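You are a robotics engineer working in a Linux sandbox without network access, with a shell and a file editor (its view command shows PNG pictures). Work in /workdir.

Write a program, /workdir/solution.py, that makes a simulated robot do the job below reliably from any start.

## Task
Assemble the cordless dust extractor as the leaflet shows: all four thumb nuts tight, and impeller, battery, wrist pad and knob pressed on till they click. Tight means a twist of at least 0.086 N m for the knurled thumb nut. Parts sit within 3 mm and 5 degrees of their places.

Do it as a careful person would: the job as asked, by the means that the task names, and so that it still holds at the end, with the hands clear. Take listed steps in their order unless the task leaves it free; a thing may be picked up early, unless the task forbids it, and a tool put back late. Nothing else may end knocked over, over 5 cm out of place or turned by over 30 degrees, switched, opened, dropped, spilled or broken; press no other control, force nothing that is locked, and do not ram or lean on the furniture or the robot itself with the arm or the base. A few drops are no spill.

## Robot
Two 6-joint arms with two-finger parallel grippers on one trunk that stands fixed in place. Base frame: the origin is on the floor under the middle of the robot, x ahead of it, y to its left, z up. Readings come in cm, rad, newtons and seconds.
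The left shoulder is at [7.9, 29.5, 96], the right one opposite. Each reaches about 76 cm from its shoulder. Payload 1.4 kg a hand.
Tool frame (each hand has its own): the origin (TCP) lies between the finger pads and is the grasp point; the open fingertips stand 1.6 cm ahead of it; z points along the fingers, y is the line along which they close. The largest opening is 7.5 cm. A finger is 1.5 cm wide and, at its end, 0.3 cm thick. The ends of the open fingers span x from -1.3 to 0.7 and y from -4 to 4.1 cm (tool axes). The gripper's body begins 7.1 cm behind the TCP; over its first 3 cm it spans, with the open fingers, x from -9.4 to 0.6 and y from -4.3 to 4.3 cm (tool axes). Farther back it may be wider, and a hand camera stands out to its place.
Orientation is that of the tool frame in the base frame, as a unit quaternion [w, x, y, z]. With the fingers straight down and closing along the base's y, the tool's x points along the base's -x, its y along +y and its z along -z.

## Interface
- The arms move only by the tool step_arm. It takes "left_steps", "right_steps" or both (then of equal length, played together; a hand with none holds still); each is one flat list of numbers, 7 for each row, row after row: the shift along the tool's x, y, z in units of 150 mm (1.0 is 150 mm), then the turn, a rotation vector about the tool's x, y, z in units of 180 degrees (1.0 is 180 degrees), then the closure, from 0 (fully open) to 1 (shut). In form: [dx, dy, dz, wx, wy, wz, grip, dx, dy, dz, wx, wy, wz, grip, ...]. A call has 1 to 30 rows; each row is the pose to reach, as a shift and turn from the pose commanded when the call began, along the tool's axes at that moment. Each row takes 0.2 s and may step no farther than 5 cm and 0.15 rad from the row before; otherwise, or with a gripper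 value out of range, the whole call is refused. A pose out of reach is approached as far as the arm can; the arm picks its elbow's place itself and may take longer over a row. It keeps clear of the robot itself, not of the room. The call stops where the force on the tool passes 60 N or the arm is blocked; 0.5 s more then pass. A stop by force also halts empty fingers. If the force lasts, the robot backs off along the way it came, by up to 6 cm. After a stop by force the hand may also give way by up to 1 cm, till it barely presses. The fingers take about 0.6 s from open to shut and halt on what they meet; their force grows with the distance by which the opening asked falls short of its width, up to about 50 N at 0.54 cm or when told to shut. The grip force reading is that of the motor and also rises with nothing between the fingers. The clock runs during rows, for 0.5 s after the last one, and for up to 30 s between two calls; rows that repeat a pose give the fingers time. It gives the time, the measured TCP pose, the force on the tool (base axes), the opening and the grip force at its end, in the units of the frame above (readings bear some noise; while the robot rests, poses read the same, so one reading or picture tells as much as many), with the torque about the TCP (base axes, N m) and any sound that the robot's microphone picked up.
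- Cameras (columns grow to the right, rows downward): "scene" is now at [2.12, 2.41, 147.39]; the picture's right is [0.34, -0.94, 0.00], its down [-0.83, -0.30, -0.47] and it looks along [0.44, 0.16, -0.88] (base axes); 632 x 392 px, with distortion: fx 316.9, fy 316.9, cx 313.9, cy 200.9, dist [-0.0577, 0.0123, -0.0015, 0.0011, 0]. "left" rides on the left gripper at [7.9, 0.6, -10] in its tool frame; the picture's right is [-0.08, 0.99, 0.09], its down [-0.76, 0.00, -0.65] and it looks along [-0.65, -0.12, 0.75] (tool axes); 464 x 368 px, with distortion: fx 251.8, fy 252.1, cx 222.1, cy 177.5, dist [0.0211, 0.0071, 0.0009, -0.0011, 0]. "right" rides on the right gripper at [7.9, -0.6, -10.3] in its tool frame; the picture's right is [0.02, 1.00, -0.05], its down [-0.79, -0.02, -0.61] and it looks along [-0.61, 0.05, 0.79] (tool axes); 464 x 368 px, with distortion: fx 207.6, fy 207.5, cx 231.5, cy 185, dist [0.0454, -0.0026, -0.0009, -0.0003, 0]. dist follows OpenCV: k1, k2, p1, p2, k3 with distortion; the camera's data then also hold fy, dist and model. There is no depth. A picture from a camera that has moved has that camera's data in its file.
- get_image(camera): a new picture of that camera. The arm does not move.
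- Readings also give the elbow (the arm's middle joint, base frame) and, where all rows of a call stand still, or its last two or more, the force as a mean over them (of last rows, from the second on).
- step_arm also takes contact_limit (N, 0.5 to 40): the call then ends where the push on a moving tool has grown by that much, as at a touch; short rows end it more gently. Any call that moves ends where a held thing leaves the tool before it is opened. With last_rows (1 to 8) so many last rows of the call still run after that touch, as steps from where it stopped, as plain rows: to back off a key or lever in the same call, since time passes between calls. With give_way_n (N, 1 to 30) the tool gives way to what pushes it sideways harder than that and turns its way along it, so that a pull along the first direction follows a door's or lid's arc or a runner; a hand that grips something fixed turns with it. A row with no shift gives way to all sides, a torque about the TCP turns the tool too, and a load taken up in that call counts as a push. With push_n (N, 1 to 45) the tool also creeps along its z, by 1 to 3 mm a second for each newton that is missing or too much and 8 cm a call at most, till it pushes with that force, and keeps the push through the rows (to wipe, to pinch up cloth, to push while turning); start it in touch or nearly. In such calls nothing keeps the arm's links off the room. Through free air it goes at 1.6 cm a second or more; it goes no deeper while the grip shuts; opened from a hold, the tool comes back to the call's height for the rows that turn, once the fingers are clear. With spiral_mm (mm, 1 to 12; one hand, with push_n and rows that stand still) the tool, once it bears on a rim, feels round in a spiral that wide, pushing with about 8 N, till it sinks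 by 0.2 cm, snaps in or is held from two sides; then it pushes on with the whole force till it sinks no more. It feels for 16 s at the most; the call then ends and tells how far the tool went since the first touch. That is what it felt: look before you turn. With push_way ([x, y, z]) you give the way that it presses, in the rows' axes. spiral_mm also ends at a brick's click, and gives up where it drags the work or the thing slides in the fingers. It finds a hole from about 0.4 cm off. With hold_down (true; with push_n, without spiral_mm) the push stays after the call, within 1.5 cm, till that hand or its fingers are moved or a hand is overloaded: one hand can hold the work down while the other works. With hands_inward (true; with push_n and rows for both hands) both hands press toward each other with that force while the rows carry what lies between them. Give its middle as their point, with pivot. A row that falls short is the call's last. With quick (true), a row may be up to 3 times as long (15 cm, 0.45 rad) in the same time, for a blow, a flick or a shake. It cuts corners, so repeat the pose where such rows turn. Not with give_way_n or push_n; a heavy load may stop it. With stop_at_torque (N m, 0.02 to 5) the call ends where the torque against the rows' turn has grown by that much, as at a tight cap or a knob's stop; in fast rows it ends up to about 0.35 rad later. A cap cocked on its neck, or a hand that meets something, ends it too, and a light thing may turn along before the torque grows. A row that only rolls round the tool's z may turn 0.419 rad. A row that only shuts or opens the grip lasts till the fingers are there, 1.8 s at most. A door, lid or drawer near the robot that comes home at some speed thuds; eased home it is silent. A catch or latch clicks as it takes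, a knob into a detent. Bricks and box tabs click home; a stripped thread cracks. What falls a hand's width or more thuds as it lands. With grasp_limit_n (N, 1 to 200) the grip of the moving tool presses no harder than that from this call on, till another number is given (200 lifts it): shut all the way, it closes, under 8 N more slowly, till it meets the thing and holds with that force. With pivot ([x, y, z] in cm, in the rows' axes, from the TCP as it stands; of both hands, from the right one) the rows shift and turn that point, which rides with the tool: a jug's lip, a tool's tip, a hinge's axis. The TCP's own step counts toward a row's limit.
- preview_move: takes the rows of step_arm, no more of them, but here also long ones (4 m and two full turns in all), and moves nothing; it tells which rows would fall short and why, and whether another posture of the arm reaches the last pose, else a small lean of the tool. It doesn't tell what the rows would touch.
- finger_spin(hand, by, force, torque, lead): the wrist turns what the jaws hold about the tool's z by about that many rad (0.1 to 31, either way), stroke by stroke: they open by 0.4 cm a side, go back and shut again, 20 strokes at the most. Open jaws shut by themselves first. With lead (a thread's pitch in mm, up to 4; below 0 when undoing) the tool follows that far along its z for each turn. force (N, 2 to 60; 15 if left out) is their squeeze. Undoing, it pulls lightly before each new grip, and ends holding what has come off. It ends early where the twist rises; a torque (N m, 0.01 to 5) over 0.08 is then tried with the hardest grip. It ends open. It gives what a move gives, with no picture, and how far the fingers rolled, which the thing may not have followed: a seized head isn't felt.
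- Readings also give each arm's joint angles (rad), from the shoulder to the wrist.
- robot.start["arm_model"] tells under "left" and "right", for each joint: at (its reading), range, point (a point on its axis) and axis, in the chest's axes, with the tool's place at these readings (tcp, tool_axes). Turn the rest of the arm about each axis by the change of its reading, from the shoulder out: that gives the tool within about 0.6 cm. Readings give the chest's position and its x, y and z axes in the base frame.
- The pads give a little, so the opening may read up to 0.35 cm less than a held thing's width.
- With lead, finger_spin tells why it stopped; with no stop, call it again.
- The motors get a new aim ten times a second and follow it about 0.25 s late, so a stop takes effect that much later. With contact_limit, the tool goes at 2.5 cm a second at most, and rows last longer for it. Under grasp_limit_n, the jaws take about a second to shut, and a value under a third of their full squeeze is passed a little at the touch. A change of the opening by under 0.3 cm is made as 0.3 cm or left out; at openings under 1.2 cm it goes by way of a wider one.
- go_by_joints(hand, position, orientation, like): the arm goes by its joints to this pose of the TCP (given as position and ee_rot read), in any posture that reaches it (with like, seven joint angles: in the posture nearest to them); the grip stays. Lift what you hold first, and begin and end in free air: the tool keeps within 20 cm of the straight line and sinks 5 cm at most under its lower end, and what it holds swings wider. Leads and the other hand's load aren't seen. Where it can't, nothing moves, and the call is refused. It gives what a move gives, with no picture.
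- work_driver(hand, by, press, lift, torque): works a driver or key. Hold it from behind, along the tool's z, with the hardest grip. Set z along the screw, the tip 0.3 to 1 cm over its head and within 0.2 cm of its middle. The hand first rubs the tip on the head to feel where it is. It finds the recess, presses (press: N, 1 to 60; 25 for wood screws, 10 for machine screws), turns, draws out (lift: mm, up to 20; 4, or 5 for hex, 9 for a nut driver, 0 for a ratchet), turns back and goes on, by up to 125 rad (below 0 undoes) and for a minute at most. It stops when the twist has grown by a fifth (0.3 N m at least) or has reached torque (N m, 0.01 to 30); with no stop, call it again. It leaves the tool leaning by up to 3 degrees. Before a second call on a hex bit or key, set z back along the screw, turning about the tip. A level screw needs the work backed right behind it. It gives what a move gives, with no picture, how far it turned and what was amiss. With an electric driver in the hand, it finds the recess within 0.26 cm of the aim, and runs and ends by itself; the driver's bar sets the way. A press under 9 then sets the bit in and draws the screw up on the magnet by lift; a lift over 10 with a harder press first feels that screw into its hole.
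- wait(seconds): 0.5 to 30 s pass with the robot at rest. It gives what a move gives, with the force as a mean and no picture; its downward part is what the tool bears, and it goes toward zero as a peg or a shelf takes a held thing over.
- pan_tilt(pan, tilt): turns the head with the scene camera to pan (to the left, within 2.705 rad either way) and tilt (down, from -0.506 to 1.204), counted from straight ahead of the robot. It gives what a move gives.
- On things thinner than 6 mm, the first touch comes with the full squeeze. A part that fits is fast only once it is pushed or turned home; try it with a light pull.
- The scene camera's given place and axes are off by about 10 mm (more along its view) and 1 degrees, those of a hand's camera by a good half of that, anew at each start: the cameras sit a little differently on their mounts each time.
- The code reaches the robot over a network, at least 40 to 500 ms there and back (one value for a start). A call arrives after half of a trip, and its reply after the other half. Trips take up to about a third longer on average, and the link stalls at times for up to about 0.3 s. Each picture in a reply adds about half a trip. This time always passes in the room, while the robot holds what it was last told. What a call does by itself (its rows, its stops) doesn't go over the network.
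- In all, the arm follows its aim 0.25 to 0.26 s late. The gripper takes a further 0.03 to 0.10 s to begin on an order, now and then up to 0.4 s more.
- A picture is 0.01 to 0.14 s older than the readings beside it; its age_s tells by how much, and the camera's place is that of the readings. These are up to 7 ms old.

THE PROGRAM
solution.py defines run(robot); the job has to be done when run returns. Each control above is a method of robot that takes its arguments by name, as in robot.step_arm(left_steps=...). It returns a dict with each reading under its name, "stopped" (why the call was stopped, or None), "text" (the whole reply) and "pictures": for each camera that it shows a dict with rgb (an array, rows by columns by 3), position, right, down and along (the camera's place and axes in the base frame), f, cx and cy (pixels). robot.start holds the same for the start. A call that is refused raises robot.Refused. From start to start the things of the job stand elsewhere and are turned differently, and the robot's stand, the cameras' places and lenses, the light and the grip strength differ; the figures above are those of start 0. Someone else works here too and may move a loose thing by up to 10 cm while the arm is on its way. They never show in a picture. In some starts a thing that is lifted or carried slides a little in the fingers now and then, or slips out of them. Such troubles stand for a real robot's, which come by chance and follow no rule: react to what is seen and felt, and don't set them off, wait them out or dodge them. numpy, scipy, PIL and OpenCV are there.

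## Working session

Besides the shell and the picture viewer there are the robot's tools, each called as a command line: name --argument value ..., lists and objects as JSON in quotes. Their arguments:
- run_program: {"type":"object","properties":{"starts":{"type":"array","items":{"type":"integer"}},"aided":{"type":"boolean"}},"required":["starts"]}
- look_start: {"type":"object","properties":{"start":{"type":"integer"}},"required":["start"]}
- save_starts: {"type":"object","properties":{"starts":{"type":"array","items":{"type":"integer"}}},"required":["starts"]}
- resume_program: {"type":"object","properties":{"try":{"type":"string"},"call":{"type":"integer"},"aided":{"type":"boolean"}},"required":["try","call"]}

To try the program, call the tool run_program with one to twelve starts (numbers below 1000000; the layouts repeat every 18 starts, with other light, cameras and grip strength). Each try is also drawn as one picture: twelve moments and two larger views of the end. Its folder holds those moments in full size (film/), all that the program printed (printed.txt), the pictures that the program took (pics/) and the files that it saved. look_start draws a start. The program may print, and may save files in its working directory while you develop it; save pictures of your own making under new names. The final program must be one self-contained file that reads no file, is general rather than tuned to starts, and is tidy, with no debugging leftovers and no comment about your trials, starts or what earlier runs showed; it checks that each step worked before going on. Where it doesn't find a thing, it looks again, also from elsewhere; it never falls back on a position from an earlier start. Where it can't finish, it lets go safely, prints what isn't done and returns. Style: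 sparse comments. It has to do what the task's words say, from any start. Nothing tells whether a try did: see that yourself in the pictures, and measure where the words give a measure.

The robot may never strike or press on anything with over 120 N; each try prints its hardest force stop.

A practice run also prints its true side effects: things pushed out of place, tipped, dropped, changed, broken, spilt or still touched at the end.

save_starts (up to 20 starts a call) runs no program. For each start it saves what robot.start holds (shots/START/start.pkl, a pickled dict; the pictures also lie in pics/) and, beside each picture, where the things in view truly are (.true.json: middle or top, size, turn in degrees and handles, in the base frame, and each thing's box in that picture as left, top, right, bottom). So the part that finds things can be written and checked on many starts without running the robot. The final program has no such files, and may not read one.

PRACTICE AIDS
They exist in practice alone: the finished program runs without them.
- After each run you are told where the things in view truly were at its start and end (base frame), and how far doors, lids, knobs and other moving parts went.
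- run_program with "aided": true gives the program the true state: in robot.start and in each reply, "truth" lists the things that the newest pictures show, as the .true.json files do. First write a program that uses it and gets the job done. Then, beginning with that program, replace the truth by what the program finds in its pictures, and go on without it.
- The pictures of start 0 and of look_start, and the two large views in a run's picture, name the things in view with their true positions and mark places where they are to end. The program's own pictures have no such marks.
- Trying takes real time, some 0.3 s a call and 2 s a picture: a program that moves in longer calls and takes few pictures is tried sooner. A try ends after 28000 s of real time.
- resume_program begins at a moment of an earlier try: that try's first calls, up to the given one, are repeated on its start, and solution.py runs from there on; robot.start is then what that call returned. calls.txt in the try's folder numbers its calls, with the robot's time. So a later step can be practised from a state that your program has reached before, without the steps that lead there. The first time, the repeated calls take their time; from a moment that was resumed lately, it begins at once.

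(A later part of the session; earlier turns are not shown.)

```bash
cd /workdir && cat src/h_hands.py
```

```text
# ---------------------------------------------------------------- picking up, moving and setting down

HANDY = np.array([34, 0])
FIRM = CHASSIS, PAD, KNOB, HOOD


def too_far(chassis):
    return max(apply(chassis, (*BAY, 0))[0] - 46, apply(chassis, (*FAN, 0))[0] - 48, 0)


def burden(chassis):
    return too_far(chassis) + 25 * wrap(yaw_of(chassis) - np.pi / 2, np.pi) ** 2


class Hands(Eyes):
    def move_chassis(self, T):
        for thing in self.things:
            if thing.seat is not None:
                thing.T = T @ thing.seat

    def lose(self, thing, point):
        self.things.remove(thing)
        self.last_seen[thing.kind] = np.r_[point[:2], self.level + 0.6]

    def assembly(self, kinds):
        """The fitted things of these kinds, and their shape on the chassis."""
        group = [t for t in self.things if t.seat is not None and t.kind in kinds]
        return group, [solid.moved(t.seat) for t in group for solid in t.kind.shape]

    def sight_base(self, view, kinds=FIRM, slack=0.5):
        """Finds where the chassis stands, by the fitted things of these kinds."""
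        level = pose(rot_z(yaw_of(self.chassis.T)), (*self.chassis.T[:2, 3], self.level))
        group, shape = self.assembly(kinds)
        others, prior = self.in_the_way(view, self.chassis.middle, *group), spread(slack, 0.05, 0.12, 3 * slack)
        fit = Fit(view, shape, self.chassis.T, prior, others, (6, 4, 2, 2), level)
        if fit.share < 0.75:
            guesses = [level @ spin(turn * DEG) for turn in (0, -5, 5)]
            fit = max(fit, search(view, shape, guesses, prior, others) or fit, key=merit)
        say("  base", view.n, fit.share, fit.count, showgap(gap(fit.T, level))); dev_fit(view, CHASSIS, fit)  #dev
        if fit.share < 0.5 or fit.count < 25:
            raise Trouble(f"the {kinds[0].name} is not where it was")
        self.move_chassis(fit.T)

    def sight_loose(self, view, thing):
        kind, others = thing.kind, self.in_the_way(view, thing.middle, thing)
        prior = spread(1, 0.03, 0.1, 5) if kind.small else spread(1, 0.4, 4, 6)
        fit = search(view, kind.shape, [thing.T], prior, others, 18, 2, (5, 3, 2))
        if fit and fit.share < 0.7 and not kind.small:
            guesses = [thing.T @ spin(turn * DEG) for turn in range(-14, 15, 7)]
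            fit = max(fit, search(view, kind.shape, guesses, prior, others, 45, 5) or fit, key=merit)
        say("  loose", view.n, kind.name, fit and (round(float(fit.share), 2), int(fit.count), showgap(gap(fit.T, thing.T)))); dev_fit(view, kind, fit)  #dev
        if not fit or fit.share < 0.55:
            self.lose(thing, thing.middle)
            raise Trouble(f"the {kind.name} is not where it was")
        if kind.small:
            thing.T = min(perched(kind, fit.T, fit.eye, packed(self.boxes(thing)), 0.2), default=fit.T,
                          key=lambda T: off_line(T[:3, 3], thing.eye, thing.T[:3, 3]) + 0.2 * abs(T[2, 3] - thing.T[2, 3]))
            return
        doubt, rest = min(((gap(T, fit.T) @ spread(9, 0.25, 1.3, 90) @ gap(T, fit.T), T)
                           for T in resting(kind, fit.T, fit.eye, self.board.T, 0.5)), key=lambda pair: pair[0])
        thing.T = Fit(view, kind.shape, rest, spread(1, 0.02, 0.3, 5), others, (4, 2, 2)).T if doubt < 9 else fit.T
        say("    rest", doubt, showgap(gap(thing.T, rest)))  #dev

    def sight_held(self, view, thing):
        """Finds how the thing sits in the fingers."""
        kind, T = thing.kind, view.tool @ thing.grip
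        prior = spread(0.5, 0.01, 0.2, 0.1) if kind.small else spread(0.5, 0.02, 0.7, 2)
        fit = Fit(view, kind.shape, T, prior, [view.fingers], (6, 4, 2, 2))
        if fit.share < 0.7:
            prior = spread(0.5, 0.05, 6, 0.1) if kind.small else spread(0.5, 0.4, 5, 5)
            guesses = [view.tool @ nudge(thing.grip, np.r_[0, 0, 0, 0, turn * DEG, 0]) for turn in (0, -8, 8)]
            other = search(view, kind.shape, guesses, prior, [view.fingers], 20)
            fit = other if other and other.share > fit.share + 0.15 else fit
        say("  held", view.n, kind.name, fit.share, fit.count, showgap(gap(inv(view.tool) @ fit.T, thing.grip))); dev_fit(view, kind, fit)  #dev
        if fit.share < 0.4:
            raise Trouble(f"the {kind.name} has shifted in the fingers")
        thing.T, thing.grip = fit.T, inv(view.tool) @ fit.T

    def line_up(self, arm, sight, point, tolerance):
        """Hovers so that a dip lands a tool point as at the pose that sight gives; gives that pose."""
        for attempt in range(9):
            goal = sight()
            miss, height = arm.landing(goal, point)[0], arm.height(goal, point)
            say("  line_up", showgap(miss), "height", height, "elbow", arm.q[2])  #dev
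            if height < 0.25:
                arm.undip(1.7 - height)
            elif height < 1.4 and norm(miss[:2]) < tolerance * (1.3 + 0.25 * attempt) and abs(miss[3:]).max() < 1.5 * DEG:
                return goal
            if height > 2 or norm(miss[:2]) > 0.6 or abs(miss[3:]).max() > 1.5 * DEG:
                q = arm.cal.joints(goal)
                if q is None:
                    raise Trouble("the place is out of reach")
                arm.glide(arm.cal.tool(arm.raised(q, 1.4)), pace=1.0)
            if arm.height(goal, point) > 1.2:
                arm.dip(shift(z=0.8) @ goal, point)
            arm.trim(goal, point, tolerance)
        raise Trouble("the hand does not come to rest over its aim")

    def holds(self, thing, T, rise=None, ways=None, skip=None):
        """The least strain and its tool pose on a thing at T, by (arm, pitch, hold): to take it, or to put it there from rise."""
        kind, options = thing.kind, {}
        boxes = {arm: self.obstacles(arm, thing, skip) for arm in self.arms}
        if ways is None:
            ways = itertools.product(self.arms, PITCHES, [hold for hold in kind.holds if not hold.lift])
        for arm, pitch, hold in ways:
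            least, outward = np.inf, (T[:3, 3] - shoulder(arm.side)) * [1, 1, 0] @ T[:3, :3]
            opening = hold.letting_go if rise else hold.opening
            for tool in sorted(kind.turns @ hold.pose(kind.floor, pitch), key=lambda tool: tool[:3, 0] @ outward):
                strain = self.strain(arm, T @ tool, opening, boxes[arm], rise or kind.headroom, limit=least)
                if strain < least:
                    least, options[arm, pitch, hold] = strain, (strain + hold.cost + (pitch / DEG - 10) ** 2 / 1200, tool)
        return options

    def any_holds(self, thing, skip=None):
        return self.holds(thing, thing.T, None, itertools.product(self.arms, PITCHES, thing.kind.holds), skip)

    @staticmethod
    def carry(takes, puts):
        """The easiest (strain, arm, hold, tool pose) that suits both ends of a carry."""
        return min(((takes[key][0] + puts[key][0], key[0], key[2], takes[key][1]) for key in takes if key in puts),
                   key=lambda plan: plan[0], default=(np.inf, None, None, None))

    def grasp(self, arm, thing, hold, tool, sight):
        """Shuts the fingers on a thing whose pose sight mends from a view; tool is their pose on it."""
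        kind, thing.hold = thing.kind, hold
        say("PICK", kind.name, arm.hand, show(thing.T), "pitch", np.arccos(-(thing.T @ tool)[2, 2]) / DEG, hold.cost); DEV["tag"] = "pick " + kind.name  #dev
        self.travel(arm, shift(z=kind.headroom) @ thing.T @ tool, hold.opening)

        def aim():
            sight(self.look(arm))
            q = arm.cal.joints(thing.T @ tool)
            if q is None or self.clearance(arm, q, hold.opening, self.obstacles(arm, thing), True) < -0.1:
                raise Trouble(f"the {kind.name} needs another hold")
            return thing.T @ tool

        goal = self.line_up(arm, aim, TIPS, 0.05 + 0.03 * hold.slack)
        grounded = not kind.floor + hold.lift
        arm.dip(goal, TIPS, 3 * grounded)
        say("  dipped", showgap(gap(arm.tool, goal)))  #dev
        landed = arm.tool
        if grounded:
            thing.T = slide_to(thing.T, thing.T[2, 3] + landed[2, 3] - goal[2, 3], (landed @ arm.cal.mount)[:3, 3])
        arm.grip(0, kind.squeeze)
        say("  gripped", arm.width, arm.reply[arm.hand + "_grasp_force"], showgap(gap(arm.tool, landed)))  #dev
        if not thing.fills(arm.width):
            raise Trouble(f"the fingers missed the {kind.name}")
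        thing.grip = inv(landed) @ thing.T
        thing.grip[1, 3] -= (thing.grip @ tool)[1, 3]

    def pick(self, arm, thing, hold, tool):
        self.grasp(arm, thing, hold, tool, lambda view: self.sight_loose(view, thing))
        arm.held = thing
        arm.rise(thing.kind.headroom)

    @staticmethod
    def release(arm, rise):
        thing = arm.held
        thing.T = arm.tool @ thing.grip
        arm.grip(thing.hold.letting_go)
        arm.held = thing.grip = None
        arm.rise(rise)

    def turned_to_suit(self, arm, T, rise):
        """Of the poses that are alike to T for the held thing, the turn that is easiest on the arm."""
        thing, boxes = arm.held, self.obstacles(arm)
        strains = [self.strain(arm, T @ turn @ inv(thing.grip), thing.hold.letting_go, boxes, rise, 0.4) for turn in thing.kind.turns]
        if min(strains) == np.inf:
            raise Trouble(f"the {thing.kind.name} cannot be put there as it is held")
        return thing.kind.turns[np.argmin(strains)]

    def set_down(self, arm, goal):
        """Lands the tool at goal and lets go."""
        rise = arm.held.kind.headroom
        say("SET DOWN", arm.held.kind.name, show(goal @ arm.held.grip)); DEV["tag"] = "set down"  #dev
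        self.travel(arm, shift(z=rise) @ goal)
        arm.glide(shift(z=0.8) @ goal, pace=1.0)
        arm.dip(goal, TIPS, 3)
        self.release(arm, rise)

    def spots(self, thing):
        """Free places on the board for a thing, from the robot's front outward."""
        kind = thing.kind
        radius = norm(np.subtract(kind.size[:2], kind.size[3])) + kind.size[3]
        points = apply(self.board.T, lattice((-12, 11, 24), (-36, 36, 73), (BOARD.size[2], BOARD.size[2], 1)))
        lane = shift(x=-too_far(self.chassis.T)) @ self.chassis.T, CHASSIS.size
        room = box_distances(packed([*self.boxes(thing)[2:], lane]), points + 0.2 * UP).min(0) - radius
        spots = []
        for point in sorted(points[room > (1.8 if kind.small else 0.8)], key=lambda p: norm(p[:2] - HANDY)):
            if len(spots) < 10 and all(norm(point - spot) > 5.5 for spot in spots):
                spots.append(point)
        return spots

    def put_aside(self, arm):
        thing = arm.held
        for spot, yaw in itertools.product(sorted(self.spots(thing), key=lambda p: norm(p - thing.middle)), (0, 1, 2)):
            with contextlib.suppress(Trouble):
                T = pose(rot_z(yaw_of(thing.T) + yaw), spot)
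                goal = T @ self.turned_to_suit(arm, T, thing.kind.headroom) @ inv(thing.grip)
                break
        else:
            raise Trouble(f"there is no free place for the {thing.kind.name}")
        self.set_down(arm, goal)

    def relay(self, thing, puts):
        """Moves a thing to a free place, if it can be to one from which it can be taken as one of puts asks."""
        kind, takes, plans = thing.kind, self.any_holds(thing), []
        takes = dict(sorted(takes.items(), key=lambda item: item[1][0])[:12])
        for spot, yaw in itertools.product(self.spots(thing) if takes else (), np.arange(0, 360 / kind.fold, 30) * DEG):
            T = pose(rot_z(yaw), spot)
            strain, *plan = self.carry(takes, self.holds(thing, T, ways=takes))
            otherwise = 50 + norm(spot[:2] - HANDY) if norm(spot - thing.middle) > 8 else np.inf
            if strain < np.inf:
                plans.append((strain + min(self.carry(self.holds(thing, T, ways=puts), puts)[0], otherwise), *plan, T))
        strain, arm, hold, tool, T = min(plans, key=lambda plan: plan[0], default=[np.inf] * 5)
        if strain == np.inf:
            raise Trouble(f"the {kind.name} cannot be got at")
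        self.pick(arm, thing, hold, tool)
        self.set_down(arm, T @ self.turned_to_suit(arm, T, kind.headroom) @ inv(thing.grip))

    def hindrance(self, thing):
        """The loose neighbour that keeps the fingers from a thing, if there is one."""
        near = [t for t in self.things if t is not thing and t.seat is None and norm(t.middle - thing.middle) < 18]
        if self.any_holds(thing):
            return None
        return next((t for t in near if self.any_holds(thing, t) and self.any_holds(t)), None)

    def stand_up(self, thing):
        """Rights a small part: the fingers take it leaning one way and set it down leaning the other."""
        kind, tilt, plans = thing.kind, tilt_of(thing.T), []
        foot, top = foot_of(kind, thing.T), np.arctan2(thing.T[1, 2], thing.T[0, 2])
        yaws = np.arange(12) * np.pi / 6
        # Each way of facing the part, with how far its top is then tipped forward.
        facings = [(yaw, s * np.pi) for yaw in yaws for s in (1, -1)] if tilt > 3 else [(top, tilt), (top + np.pi, -tilt)]
        facings += [(yaw, -lean) for yaw, lean in facings if kind is DAMPER]
        spots, boxes = [tuple(spot) for spot in self.spots(thing)], {arm: self.obstacles(arm, thing) for arm in self.arms}

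        def at(hold, point, yaw, pitch):
            return pose(rot_z(yaw), point) @ hold.pose(0, pitch)

        @functools.cache
        def strain(arm, hold, *where):
            return self.strain(arm, at(hold, *where), hold.opening, boxes[arm], kind.headroom) + hold.cost

        for arm, hold, (facing, lean), before, after in itertools.product(self.arms, kind.holds[1:4:2], facings, PITCHES, PITCHES):
            left, first = lean + before - after, strain(arm, hold, tuple(foot), facing, before)
            upright = abs(left) < 21 * DEG
            if first == np.inf or not upright and abs(abs(left) - np.pi / 2) > 21 * DEG:
                continue
            for spot, yaw in itertools.product(spots, yaws):
                cost = first + strain(arm, hold, spot, yaw, after) + 6 * abs(wrap(left, np.pi / 2)) + abs(before) + abs(after)
                if cost < np.inf and not upright:
                    cost += 20 + strain(arm, hold, spot, yaw, -np.sign(left) * PITCHES[-1])
                plans.append((cost, arm, hold, (foot, facing, before), (spot, yaw, after)))
        cost, arm, hold, source, target = min(plans, key=lambda plan: plan[0], default=[np.inf] * 5)
        if cost == np.inf:
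            raise Trouble(f"the tipped {kind.name} cannot be got at")
        say("STAND UP", cost, tilt / DEG, np.array([*source[1:], *target[1:]]) / DEG)  #dev
        self.pick(arm, thing, hold, inv(thing.T) @ at(hold, *source))
        self.set_down(arm, at(hold, *target))
        self.lose(thing, thing.middle)

    def pulls(self, handles, skip=None):
        """Each short, free pull of the chassis: the handle, the way, and where the chassis should then stand."""
        rim = oblong(*CHASSIS.size[:2], 0.5, corner=CHASSIS.size[3])
        rim = np.vstack([rim, lattice((-6.7, 6.7, 2), (-8, 8, 17), (0.5, 0.5, 1)), lattice((-5, 5, 11), (-9.2, 9.2, 2), (0.5, 0.5, 1))])
        boxes = packed(self.boxes(skip, *(t for t in self.things if t.seat is not None))[2:])
        needed = np.minimum(box_distances(boxes, apply(self.chassis.T, rim)).min(1) - 0.4, np.where(boxes[1][:, 0] > 0.3, 2, 0.5))

        def overhang(T):
            return max(0.5, (abs(apply(inv(self.board.T) @ T, rim)[:, :2]) - BOARD.size[:2]).max())

        for handle, bearing in itertools.product(handles, np.arange(-45, 46, 15) * DEG):
            T, way = flat(self.chassis.T), rot_z(bearing) @ [-1, 0, 0]
            for length in range(1, 7):
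                point = apply(T, (*handle.seat[:2, 3], 0))
                lever = point - T[:3, 3]
                T = shift(*point + way) @ spin(np.cross(lever, way)[2] / (80 + lever @ lever)) @ shift(*-point) @ T
                if overhang(T) > overhang(self.chassis.T) or (box_distances(boxes, apply(T, rim)).min(1) < needed).any():
                    break
                yield handle, way * length, T

    def draw_near(self):
        """Slides the chassis toward the robot, by a stud or the impeller's hub, as far as that helps and the way is free."""
        def gain(skip):
            return burden(self.chassis.T) - min((burden(T) for _, _, T in self.pulls(handles, skip)), default=np.inf)

        def sight(view):
            self.sight_base(view, slack=1.5)
            handle.T = self.chassis.T @ handle.seat

        handles = self.assembly([IMPELLER])[0] or [Thing(STUD, None, seat=shift(*at)) for at in STUDS]
        for _ in range(5):
            if gain(None) < 1.9:
                blocking = [t for t in self.things if t.seat is None and too_far(self.chassis.T) > 4.5 and gain(t) > 2.9]
                if not blocking or handles[0].kind is STUD:
                    return
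                self.relay(blocking[0], {})
                continue
            handle, way, T = min(self.pulls(handles), key=lambda pull: burden(pull[2]))
            handle.T = self.chassis.T @ handle.seat
            takes, start = self.holds(handle, handle.T), self.chassis.T
            self.move_chassis(shift(*way) @ start)
            _, arm, hold, tool = self.carry(takes, self.holds(handle, self.chassis.T @ handle.seat, ways=takes))
            self.move_chassis(start)
            if arm is None:
                return
            self.grasp(arm, handle, hold, tool, sight)
            before, handle.grip = arm.tool, None
            arm.glide(shift(*way) @ before, pace=0.5)
            self.move_chassis(shift(*(gap(arm.tool, before)[:3] - way)[:2]) @ T)
            arm.grip(hold.opening)
            arm.rise(handle.kind.headroom)
            sight(self.look(arm))
            say("DRAG", handle.seat[:2, 3], way, show(self.chassis.T), showgap(gap(self.chassis.T, T)))  #dev
```

```bash
cd /workdir && cat src/i_job.py src/z_main.py dev/full.py dev/hooks.py
```

```text
# ---------------------------------------------------------------- the job

@dataclasses.dataclass
class Step:
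    """A part comes down from rise above its seat, meets its guide at entry, and is in it once lower than inside.
    It is lined up by the fitted things of the kinds in base."""
    kind: Kind
    seat: np.ndarray
    rise: float
    entry: float
    inside: float
    base: tuple = FIRM
    clicks: bool = False


STEPS = [*(Step(DAMPER, shift(*at, PLATE), 5.5, 4.05, 3.6) for at in STUDS),
         Step(FRAME, shift(*FAN, 2.9), 4.5, 3.05, 2.55),
         Step(IMPELLER, shift(*FAN, 3.4), 3.5, 1.95, 1.4, (FRAME,), clicks=True),
         *(Step(NUT, shift(*STUDS[k], 5.8), 2.0, 0.15, 0.3) for k in (0, 3, 1, 2)),
         Step(BATTERY, shift(*BAY, DECK), 2.5, 1.1, 1.3, clicks=True),
         Step(PAD, shift(*BAY, DECK), 3.3, 1.1, 0.85, clicks=True),
         Step(KNOB, shift(*SHAFT, 1.6), 2.2, 1.0, 0.65, clicks=True),
         Step(HOOD, shift(*FAN, DECK), 6.5, 0.5, 0.35),
         Step(FILTER, shift(*FAN, 7.4), 4.2, 2.4, 1.9),
         Step(GRILLE, shift(*FAN, 9.3), 2.2, 0.5, 0.35)]
PECKS = 0.1 * np.array([(0, 0), (0, 0), (1, 0), (-1, 0), (0, 1), (0, -1), (2, 0), (-2, 0)])
NUT_TURNS, NUT_OPENING, TIGHT = 6.4, 3.2, 0.14


class Job(Hands):
    def get_ready(self):
        for arm in self.arms:
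            arm.follow(arm.sweep(arm.q, arm.cal.joints(self.rest(arm.side))))
        for pan in (0, 0.25, -0.25):
            with contextlib.suppress(Trouble):
                view = self.overview(pan)
                self.find([view], CHASSIS)
            if self.things:
                break
        else:
            raise Trouble("the chassis is not in sight")
        self.chassis = self.things[0]
        self.chassis.T, self.chassis.seat = slide_to(flat(self.chassis.T), self.level, view.T[:3, 3]), np.eye(4)
        for kind in (IMPELLER, FRAME, PAD, HOOD, FILTER, GRILLE, BATTERY):
            self.find([view], kind)
        views = []
        for arm in self.arms[::-1]:
            arm.cal.x[:3] = self.arms[1].cal.x[:3]
            views += self.calibrate(arm)
            DEV["tag"] = "survey"  #dev
            slants = [(0, -20, 0), (0, -35, 0), (0, 0, 0), (0, 15, 0), (60, -20, 0), (-60, -20, 0), (0, 30, 0), (0, 50, 0)]
            views += filter(None, (self.peer(arm, apply(self.board.T, [-10, y * arm.side, 1]), 24, slants, 1.6) for y in (4, 20, 36)))
        self.find_small(views, [DAMPER, NUT, KNOB])

    def take_stock(self):
        """Checks from the head that the large things are still where they were."""
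        view = self.overview()
        whole = self.assembly((*FIRM, FRAME, IMPELLER))[1]
        for thing in [self.chassis] + [t for t in self.things if t.seat is None and t.grip is None and not t.kind.small]:
            kind = dataclasses.replace(CHASSIS, shape=whole) if thing is self.chassis else thing.kind
            known = self.things
            self.things = [t for t in known if t is not thing and (t.seat is None or thing is not self.chassis)]
            fit = Fit(view, kind.shape, thing.T, spread(0.5, 0.05, 0.3, 3), self.in_the_way(view, thing.middle), (3, 2, 2))
            say("  stock", kind.name, fit.share, fit.count, showgap(gap(fit.T, thing.T)))  #dev
            if fit.share < 0.65:
                fit = self.find_large(view, kind, thing.T[:3, 3] + lattice((-6, 6, 2), (-6, 6, 2), (0, 0, 1)))
            self.things = known
            if fit and (norm(gap(fit.T, thing.T)[:2]) > 0.5 or abs(gap(fit.T, thing.T)[5]) > 3 * DEG):
                thing.T = fit.T
        self.move_chassis(pose(rot_z(yaw_of(self.chassis.T)), (*self.chassis.T[:2, 3], self.level)))

    def recover(self):
        """After trouble: gets the hand clear and empty, and looks at how things now lie."""
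        arm = self.active
        if arm:
            arm.relax()
            if arm.held and not arm.held.fills(arm.width):
                self.lose(arm.held, arm.tool[:3, 3])
                arm.held = None
            if not arm.held:
                arm.grip(min(max(arm.width + 0.8, arm.opening), 7.5))
            if arm.tool[2, 3] < self.level + 14:
                arm.rise(5.5)
        self.take_stock()
        if arm and arm.held:
            self.put_aside(arm)

    def fetch(self, step):
        """Gives the arm once it holds the step's part as the seat needs it; None after a move that only prepares that."""
        kind = step.kind
        if self.missing(kind):
            self.seek(kind, self.last_seen.get(kind))
        if not self.loose(kind):
            raise Trouble(f"no {kind.name} is to be seen")
        strays = [part for part in self.loose(kind) if (abs(apply(inv(self.chassis.T), part.middle)[:2]) < CHASSIS.size[:2]).all()]
        parts = sorted(strays or self.loose(kind), key=lambda part: (part.tries, part.kind.small and tilt_of(part.T) > 0.3))
        upright = [part for part in parts if not kind.small or tilt_of(part.T) < 0.3]
        puts = self.holds(parts[0], self.chassis.T @ step.seat, step.rise)
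        if not puts:
            raise Trouble(f"the seat of the {kind.name} is out of reach")
        strain, arm, hold, tool, part = min(((*self.carry(self.holds(part, part.T, ways=puts), puts), part) for part in upright),
                                            key=lambda plan: plan[0] + 3 * plan[4].tries, default=[np.inf] * 5)
        say("plan", strain, min(p[0] for p in puts.values()))  #dev
        part = parts[0] if strain == np.inf else part
        part.tries += 1
        if strain < np.inf:
            self.pick(arm, part, hold, tool)
            return arm
        neighbour = self.hindrance(part) if part in upright else None
        if neighbour:
            self.relay(neighbour, {})
        elif part in upright:
            self.relay(part, puts)
        else:
            self.stand_up(part)
        part.tries -= 1
        return None

    def insert(self, arm, step):
        """Brings the held part into its guide and down; gives its seat, turned to suit."""
        part = arm.held
        seat = step.seat @ self.turned_to_suit(arm, self.chassis.T @ step.seat, step.rise)
        self.travel(arm, shift(z=step.rise) @ self.chassis.T @ seat @ inv(part.grip))

        def sight(offset):
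            view = self.look(arm)
            self.sight_held(view, part)
            self.sight_base(view, step.base)
            across = unit(view.tool[:2, 1])
            aside = offset[0] * across[::-1] * [1, -1] + offset[1] * across
            return shift(*aside, step.entry) @ self.chassis.T @ seat @ inv(part.grip)

        for offset in PECKS:
            goal = self.line_up(arm, functools.partial(sight, offset), part.grip[:3, 3], 0.05)
            point, home = part.grip[:3, 3], shift(z=-step.entry) @ goal
            arm.dip(goal, point, 2)
            if step.entry < 1:
                arm.dip(shift(z=-0.2) @ goal, point, 3)
            else:
                arm.lower(shift(z=-1) @ goal, point)
            say("PECK", offset, "height", arm.height(home, point), showgap(gap(arm.tool @ part.grip, home @ part.grip)), dev_where(self, arm, seat))  #dev
            if arm.height(home, point) < step.inside or self.clicked and step.clicks:
                if step.entry > 1.2:
                    arm.lower(home, point)
                return seat
            arm.undip(1.7)
        raise Trouble(f"the {part.kind.name} does not go into its place")

    def press(self, arm, point, forces, lowest):
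        """Bears down ever harder till something clicks or the tool point sinks too far."""
        aim = arm.aim
        for force in forces:
            if self.clicked or apply(arm.tool, point)[2] < lowest - 0.02 * force:
                break
            arm.ease(aim + arm.bearing(-force * UP, point))
            say("  press", force, apply(arm.tool, point)[2] - lowest, arm.reply[arm.hand + "_wrist_force"])  #dev
        arm.relax()

    def press_with_tips(self, part):
        takes = self.holds(part, part.T)
        _, arm, _, tool = self.carry(takes, takes)
        if arm is None:
            raise Trouble(f"the {part.kind.name} cannot be got at")
        tool = shift(z=part.kind.size[2] - part.kind.floor) @ tool

        def sight():
            self.sight_base(self.look(arm))
            return shift(z=1) @ part.T @ tool

        self.travel(arm, shift(z=3) @ part.T @ tool, 0.7 if part.kind.small else 0.3)
        self.line_up(arm, sight, TIPS, 0.1)
        arm.lower(part.T @ tool, TIPS)
        self.press(arm, TIPS, range(10, 50, 7), apply(part.T @ tool, TIPS)[2] - 0.6)
        arm.rise(3.5)
        if not self.clicked:
            raise Trouble(f"the {part.kind.name} did not click")

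    def seen_in_seat(self, part, view):
        kind = part.kind
        prior = spread(0.5, 0.02, 0.3, 0.1) if kind.small else spread(0.5, 0.05, 2, 4)
        with contextlib.suppress(Trouble):
            self.sight_base(view)
        fit = search(view, kind.shape, [part.T], prior, self.in_the_way(view, part.middle, part), 10, 2, (4, 3, 2))
        say("CONFIRM", view.n, kind.name, fit and (round(float(fit.share), 2), int(fit.count), round(float(off_line(part.middle, fit.eye, Thing(kind, fit.T).middle)), 2), round(float(norm(gap(fit.T, part.T)[3:5]) / DEG), 1)), true_rel(kind.name, part.seat)); dev_fit(view, kind, fit)  #dev
        return bool(fit and fit.share > 0.55 and fit.count > 25 and norm(gap(fit.T, part.T)[3:5]) < 3 * DEG
                    and off_line(part.middle, fit.eye, Thing(kind, fit.T).middle) < 0.28)

    def sits(self, part, arm=None):
        """Checks by eye that a part sits in its seat, first with the arm that let go of it; else counts it as lost."""
        if arm and self.seen_in_seat(part, self.look(arm)) or any(self.seen_in_seat(part, view) for view in self.glance(part.middle)):
            return True
        self.lose(part, part.middle)
        return False

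    def fit(self, arm, step):
        part = arm.held
        DEV["tag"] = "put " + part.kind.name  #dev
        seat = self.insert(arm, step)
        if step.clicks and not self.clicked:
            arm.play([arm.aim] * 3, 0, grasp_limit_n=200.0)
            self.press(arm, part.grip[:3, 3], range(6, 31, 6), (self.chassis.T @ seat)[2, 3] - 0.3)
        if part.kind is NUT:
            self.start_nut(arm, (self.chassis.T @ seat)[:3, 3])
        self.release(arm, max(step.entry + 1, part.kind.headroom))
        part.seat, part.T = seat, self.chassis.T @ seat
        return part

    def place(self, step):
        """Gives the step's part once it is in its seat. One that was lost over its seat may be in it already."""
        part = next((t for t in self.things if t.kind is step.kind and t.seat is not None
                     and norm(gap(t.seat, step.seat)[:2]) < 1), None)
        if not part and norm((self.last_seen.get(step.kind, np.inf) - (self.chassis.T @ step.seat)[:3, 3])[:2]) < 7:
            if self.missing(step.kind):
                self.things.append(Thing(step.kind, self.chassis.T @ step.seat, seat=step.seat))
                part = self.things[-1] if self.sits(self.things[-1]) else None
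        if not part:
            arm = next(filter(None, (self.fetch(step) for _ in range(5))), None)
            if arm is None:
                raise Trouble(f"the {step.kind.name} cannot be brought to its place")
            part = self.fit(arm, step)
        try:
            if step.clicks and not self.clicked:
                self.press_with_tips(part)
        finally:
            seated = self.sits(part, self.active)
        if not seated:
            raise Trouble(f"the {step.kind.name} does not sit in its place")
        return part

    def start_nut(self, arm, axis):
        """Gives the nut its first turn, in the grip that brought it."""
        boxes, path = self.obstacles(arm), []
        for angle in np.arange(1, 17) * 0.12:
            q = arm.cal.joints(shift(*axis) @ spin(-angle) @ shift(*-axis) @ arm.tool, 0.05)
            if q is None or self.clearance(arm, q, NUT_OPENING, boxes, True) < 0.2:
                break
            path.append(q)
        if path:
            arm.follow(path + path[-1:], extra=arm.bearing(-2 * UP, TIPS))
        arm.held.turned = 0.12 * len(path)
        say("  started", arm.held.turned, arm.twist)  #dev

    def stroke_plan(self, nut):
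        """The arm and pitch that can turn a nut through the widest angle, and the yaws where a stroke begins and ends."""
        axis, plans = nut.T[:3, 3], []
        for arm, pitch in itertools.product(self.arms, PITCHES):
            boxes, yaws = self.obstacles(arm, nut), heading(arm.side, axis) + np.linspace(1.8, -1.8, 37)
            strains = [self.strain(arm, grip_pose(axis, yaw, pitch), NUT_OPENING, boxes, 2) for yaw in yaws]
            for first, last in itertools.combinations(range(len(yaws)), 2):
                if last - first <= 24:
                    cost = np.mean(strains[first:last + 1]) + abs(pitch - 0.2) * 3 + (arm is not self.active)
                    plans.append((cost + 120 / (last - first), arm, pitch, yaws[first], yaws[last]))
        cost, *plan = min(plans, key=lambda plan: plan[0])
        if cost == np.inf:
            raise Trouble("a thumb nut cannot be got at")
        return plan

    def tighten(self, nut):
        """Runs a nut down with a grip light enough to slip, then twists it with a firm one till it is tight."""
        arm, pitch, begin, end = self.stroke_plan(nut)
        nut.hold = NUT.holds[0]
        say("TIGHTEN", arm.hand, pitch / DEG, begin - end); DEV["tag"] = "tighten"  #dev

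        def at(yaw):
            return grip_pose(nut.T[:3, 3], yaw, pitch)

        def swing(a, b, push=0.0, pace=0.125):
            n = int(abs(b - a) / pace) + 1
            path = [arm.cal.joints(at(a + (b - a) * k / n)) for k in (*range(1, n), n - 0.4, n - 0.1, n)]
            if any(q is None for q in path):
                raise Trouble("the nut has moved out of reach")
            arm.follow(path, extra=arm.bearing(-push * UP, TIPS))

        def sight():
            self.sight_base(self.look(arm))
            return at(begin)

        def twist():
            """The twist read along a few short, firm strokes."""
            yaw, readings = begin, []
            arm.grip(0, 40)
            while yaw > max(end + 0.1, begin - 0.7) and sum(r > nut.drag + TIGHT for r in readings) < 2:
                swing(yaw, yaw - 0.15, 8, 0.05)
                yaw -= 0.15
                readings.append(arm.twist)
                if arm.twist > nut.drag + 1.6 * TIGHT:
                    readings.append(arm.twist)
            arm.grip(NUT_OPENING)
            swing(yaw, begin)
            nut.turned += begin - yaw
            sight()
            say("  TWIST", nut.turned / 2 / np.pi, readings, true_rel("nut", nut.seat))  #dev
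            return readings

        self.travel(arm, shift(z=2) @ at(begin), NUT_OPENING)
        arm.glide(sight(), pace=1.0)
        if nut.turned < 3:
            nut.drag = np.clip(np.median(twist()), 0.03, 0.15)
        due = NUT_TURNS * 2 * np.pi
        for count in itertools.count(1):
            if nut.turned > due:
                if sum(r > nut.drag + TIGHT for r in twist()) >= 2:
                    nut.seat, nut.T = nut.seat @ shift(z=-0.4), nut.T @ shift(z=-0.4)
                    arm.rise(2.5)
                    return
                due = nut.turned + 2
            if nut.turned > 2 * NUT_TURNS * 2 * np.pi:
                nut.turned /= 2
                raise Trouble("a thumb nut does not come tight")
            arm.grip(0, 12)
            swing(begin, end, 2)
            nut.turned += begin - end
            say("  stroke", nut.turned / 2 / np.pi, arm.twist, arm.width, showgap(gap(arm.tool, at(end))))  #dev
            if not nut.fills(arm.width):
                raise Trouble("the fingers missed a thumb nut")
            arm.grip(NUT_OPENING)
            swing(end, begin)
            if count % 3 == 0 or nut.turned > due - 5:
                sight()

    def persist(self, action, *args):
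        """Tries an action again after each trouble, up to a limit."""
        for attempt in itertools.count():
            try:
                if attempt:
                    self.recover()
                return action(*args)
            except (Trouble, self.robot.Refused):
                say("TROUBLE", sys.exc_info()[1])  #dev
                if attempt >= DEV.get("patience", 6): raise  #dev
                if attempt == 6:
                    raise

    def do(self, step):
        self.sounds.clear()
        if step.kind in (DAMPER, FRAME, BATTERY):
            self.persist(self.draw_near)
        part = self.persist(self.place, step)
        if step.kind is NUT:
            self.persist(self.tighten, part)

def run(robot):
    job, left = Job(robot), list(STEPS)
    try:
        job.get_ready()
        while left:
            job.do(left[0])
            left.pop(0)
    except (Trouble, robot.Refused) as trouble:
        print(f"Stopped: {trouble}. Not done: {', '.join(step.kind.name for step in left)}.")
        with contextlib.suppress(Trouble, robot.Refused):
            job.recover()
    with contextlib.suppress(Trouble, robot.Refused):
        job.park()
def run(robot):
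    DEV['patience'] = 3; first = 0; t0 = time.time()
    try:
        if robot.start['clock'] > 1:
            q = np.r_[robot.start['left_joint angles'], robot.start['right_joint angles']][[0, 1, 3, 4, 5, 6, 7, 8, 10, 11, 12, 13]]
            import glob
            far = lambda p: abs(np.concatenate([a[0]['motor'] for a in pickle.load(open(p, 'rb'))['arms']]) - q).max()
            p = min(sorted(glob.glob('/workdir/runs/*/cp_s*.pkl'))[::-1], key=far); say('restore', p, far(p))
            H = restore(robot, Job, p[len('/workdir/runs/'):-4]); first = int(p.split('cp_s')[1][:2])
        else:
            H = Job(Counted(robot)); H.get_ready()
        for k in [k for k in ONLY if k >= first]:
            checkpoint(H, 's%02d' % k); say('STEP', k, STEPS[k].kind.name, 'real', int(time.time() - t0)); DEV['deadline'] = min(time.time() + 1200, t0 + LIMIT)
            try: H.do(STEPS[k])
            except Exception as e:
                say('FAILED', k, e, '' if isinstance(e, Trouble) else traceback.format_exc()); print('failed', k, e)
                if DEV['tag'] != 'tighten': return
                DEV['deadline'] = t0 + LIMIT; H.recover()
        H.park(); H.overview(); say('FINAL', *[s.kind.name[-4:] + true_rel(s.kind.name, s.seat)[4:] for s in STEPS], 'real', int(time.time() - t0))
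    except Exception: say('CRASH', traceback.format_exc()); print('crash')
LIMIT = 5400
ONLY = range(16)
import sys, pickle, time, os, builtins, traceback
np.set_printoptions(suppress=True, linewidth=220, precision=2)
DEV = dict(n=0, clock=0., truth=None, out=None, log=None, tag='')
USUAL_KEYS = ('clock', 'position', 'ee_rot', 'wrist_force', 'wrist_torque', 'grip_width', 'grasp_force', 'joint angles', 'elbow', 'chest', 'head pan', 'stopped', 'text', 'pictures', 'truth', 'mean', 'allow a turn', 'stops so far')
def say(*a):
    if DEV['out'] is None: DEV['out'] = open('out.txt', 'w')
    builtins.print('%6.1f' % DEV['clock'], *[round(float(x), 2) if isinstance(x, (float, np.floating)) else x for x in a], file=DEV['out'], flush=True)
def keep(kind, **d):
    if DEV['log'] is None: DEV['log'] = open('log.pk', 'wb')
    pickle.dump(dict(kind=kind, clock=DEV['clock'], tag=DEV['tag'], **d), DEV['log']); DEV['log'].flush()
def dev_reply(arm, r):
    DEV['clock'] = r['clock']
    if time.time() > DEV.get('deadline', 1e99): raise SystemError('dev deadline')
    odd = {k: v for k, v in r.items() if not any(u in k for u in USUAL_KEYS)}
    if odd or r['stopped']: say('  !!', arm.hand, r['stopped'], odd)
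    keep('reply', hand=arm.hand, aim=arm.aim, motor=arm.motor, q=arm.q, tool=arm.tool, r={k: v for k, v in r.items() if k not in ('truth', 'pictures')})
def dev_view(arm, view, r):
    view.n = DEV['n']; DEV['n'] += 1; DEV['truth'] = view.truth = r.get('truth')
    name = arm.hand if arm else 'scene'
    pic = dict(r['pictures'][name]); pic['rgb'] = cv2.imencode('.png', pic['rgb'])[1]
    keep('view', n=view.n, hand=name, pic=pic, T=view.T, truth=view.truth, **(dict(q=view.q, tool=view.tool, width=view.width, x=arm.cal.x, told=arm.cal.told_mount, creep=gap(view.given, forward(arm.side, arm.motor) @ arm.cal.told_mount)) if arm else {}))
def truth_of(name, truth=None): return [t for t in (truth or DEV['truth'] or []) if name in t['name']]
def tpose(t): return pose(rot_z(t['yaw'] * DEG), [*t['centre'][:2], t['foot_top_z'][0]])
def show(T): return '(%.2f %.2f %.2f | %.1f %.1f y%.1f)' % (*T[:3, 3], T[0, 2] / DEG, T[1, 2] / DEG, yaw_of(T) / DEG)
def showgap(e): return '[%.1f %.1f %.1f mm | %.1f %.1f %.1f]' % (*e[:3] * 10, *e[3:] / DEG)
def dev_fit(view, kind, fit):
    if fit and hasattr(fit, 'points'): keep('fit', n=view.n, name=kind.name, T=fit.T, points=fit.points, miss=fit.miss, trust=fit.trust)
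class Counted:
    def __init__(s, robot, n=0): s.robot, s.n, s.start, s.Refused = robot, n, robot.start, robot.Refused
    def __getattr__(s, k):
        def f(**kw): s.n += 1; return getattr(s.robot, k)(**kw)
        return f
def true_rel(name, near=None):
    c = truth_of('chassis'); ts = truth_of(name)
    if not c or not ts: return ''
    C = tpose(c[0]); t = min(ts, key=lambda t: norm(apply(inv(C), t['centre'])[:2] - near[:2, 3])); T = inv(C) @ tpose(t)
    return 'TRUE(%.1f %.1f %.1f mm y%.0f t%d)' % (*(T[:3, 3] - near[:3, 3]) * 10, yaw_of(T) / DEG, t['tilt'])
def dev_where(H, arm, seat):
    if not DEV['truth']: return ''
    H.look(arm); return true_rel(arm.held.kind.name, seat)
def checkpoint(H, name):
    plain = lambda o, *no: {k: v for k, v in vars(o).items() if k not in no}
    d = dict(active=H.active and H.active.hand, last={k.name: v for k, v in H.last_seen.items()}, n=H.robot.n, views=DEV['n'], board=H.board.T, things=[(t.kind.name, plain(t, 'kind', 'hold')) for t in H.things], rest={k: v for k, v in vars(H).items() if isinstance(v, (np.ndarray, float, int, str))},
             arms=[(plain(a, 'robot', 'cal', 'held', 'reply', 'sounds'), plain(a.cal), H.things.index(a.held) if a.held else None) for a in H.arms])
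    pickle.dump(d, open(f'cp_{name}.pkl', 'wb')); say('CHECKPOINT', name, 'call', H.robot.n)
def restore(robot, cls, path):
    d = pickle.load(open('/workdir/runs/' + path + '.pkl', 'rb')); H = cls(Counted(robot, d['n'])); DEV['n'] = d['views']; vars(H).update(d['rest'])
    kinds = {k.name: k for k in globals().values() if isinstance(k, Kind)}
    H.things = [Thing(kinds[n], v['T']) for n, v in d['things']]
    for t, (n, v) in zip(H.things, d['things']): vars(t).update(v)
    H.board = Thing(BOARD, d['board']); H.chassis = [t for t in H.things if t.kind is CHASSIS][0]
    for a, (u, c, h) in zip(H.arms, d['arms']): vars(a).update(u); vars(a.cal).update(c); a.held = None if h is None else H.things[h]
    H.active = {a.hand: a for a in H.arms}.get(d.get('active')); H.last_seen = {kinds[k]: v for k, v in d.get('last', {}).items()}; H.chassis.seat = np.eye(4)
    return H
```

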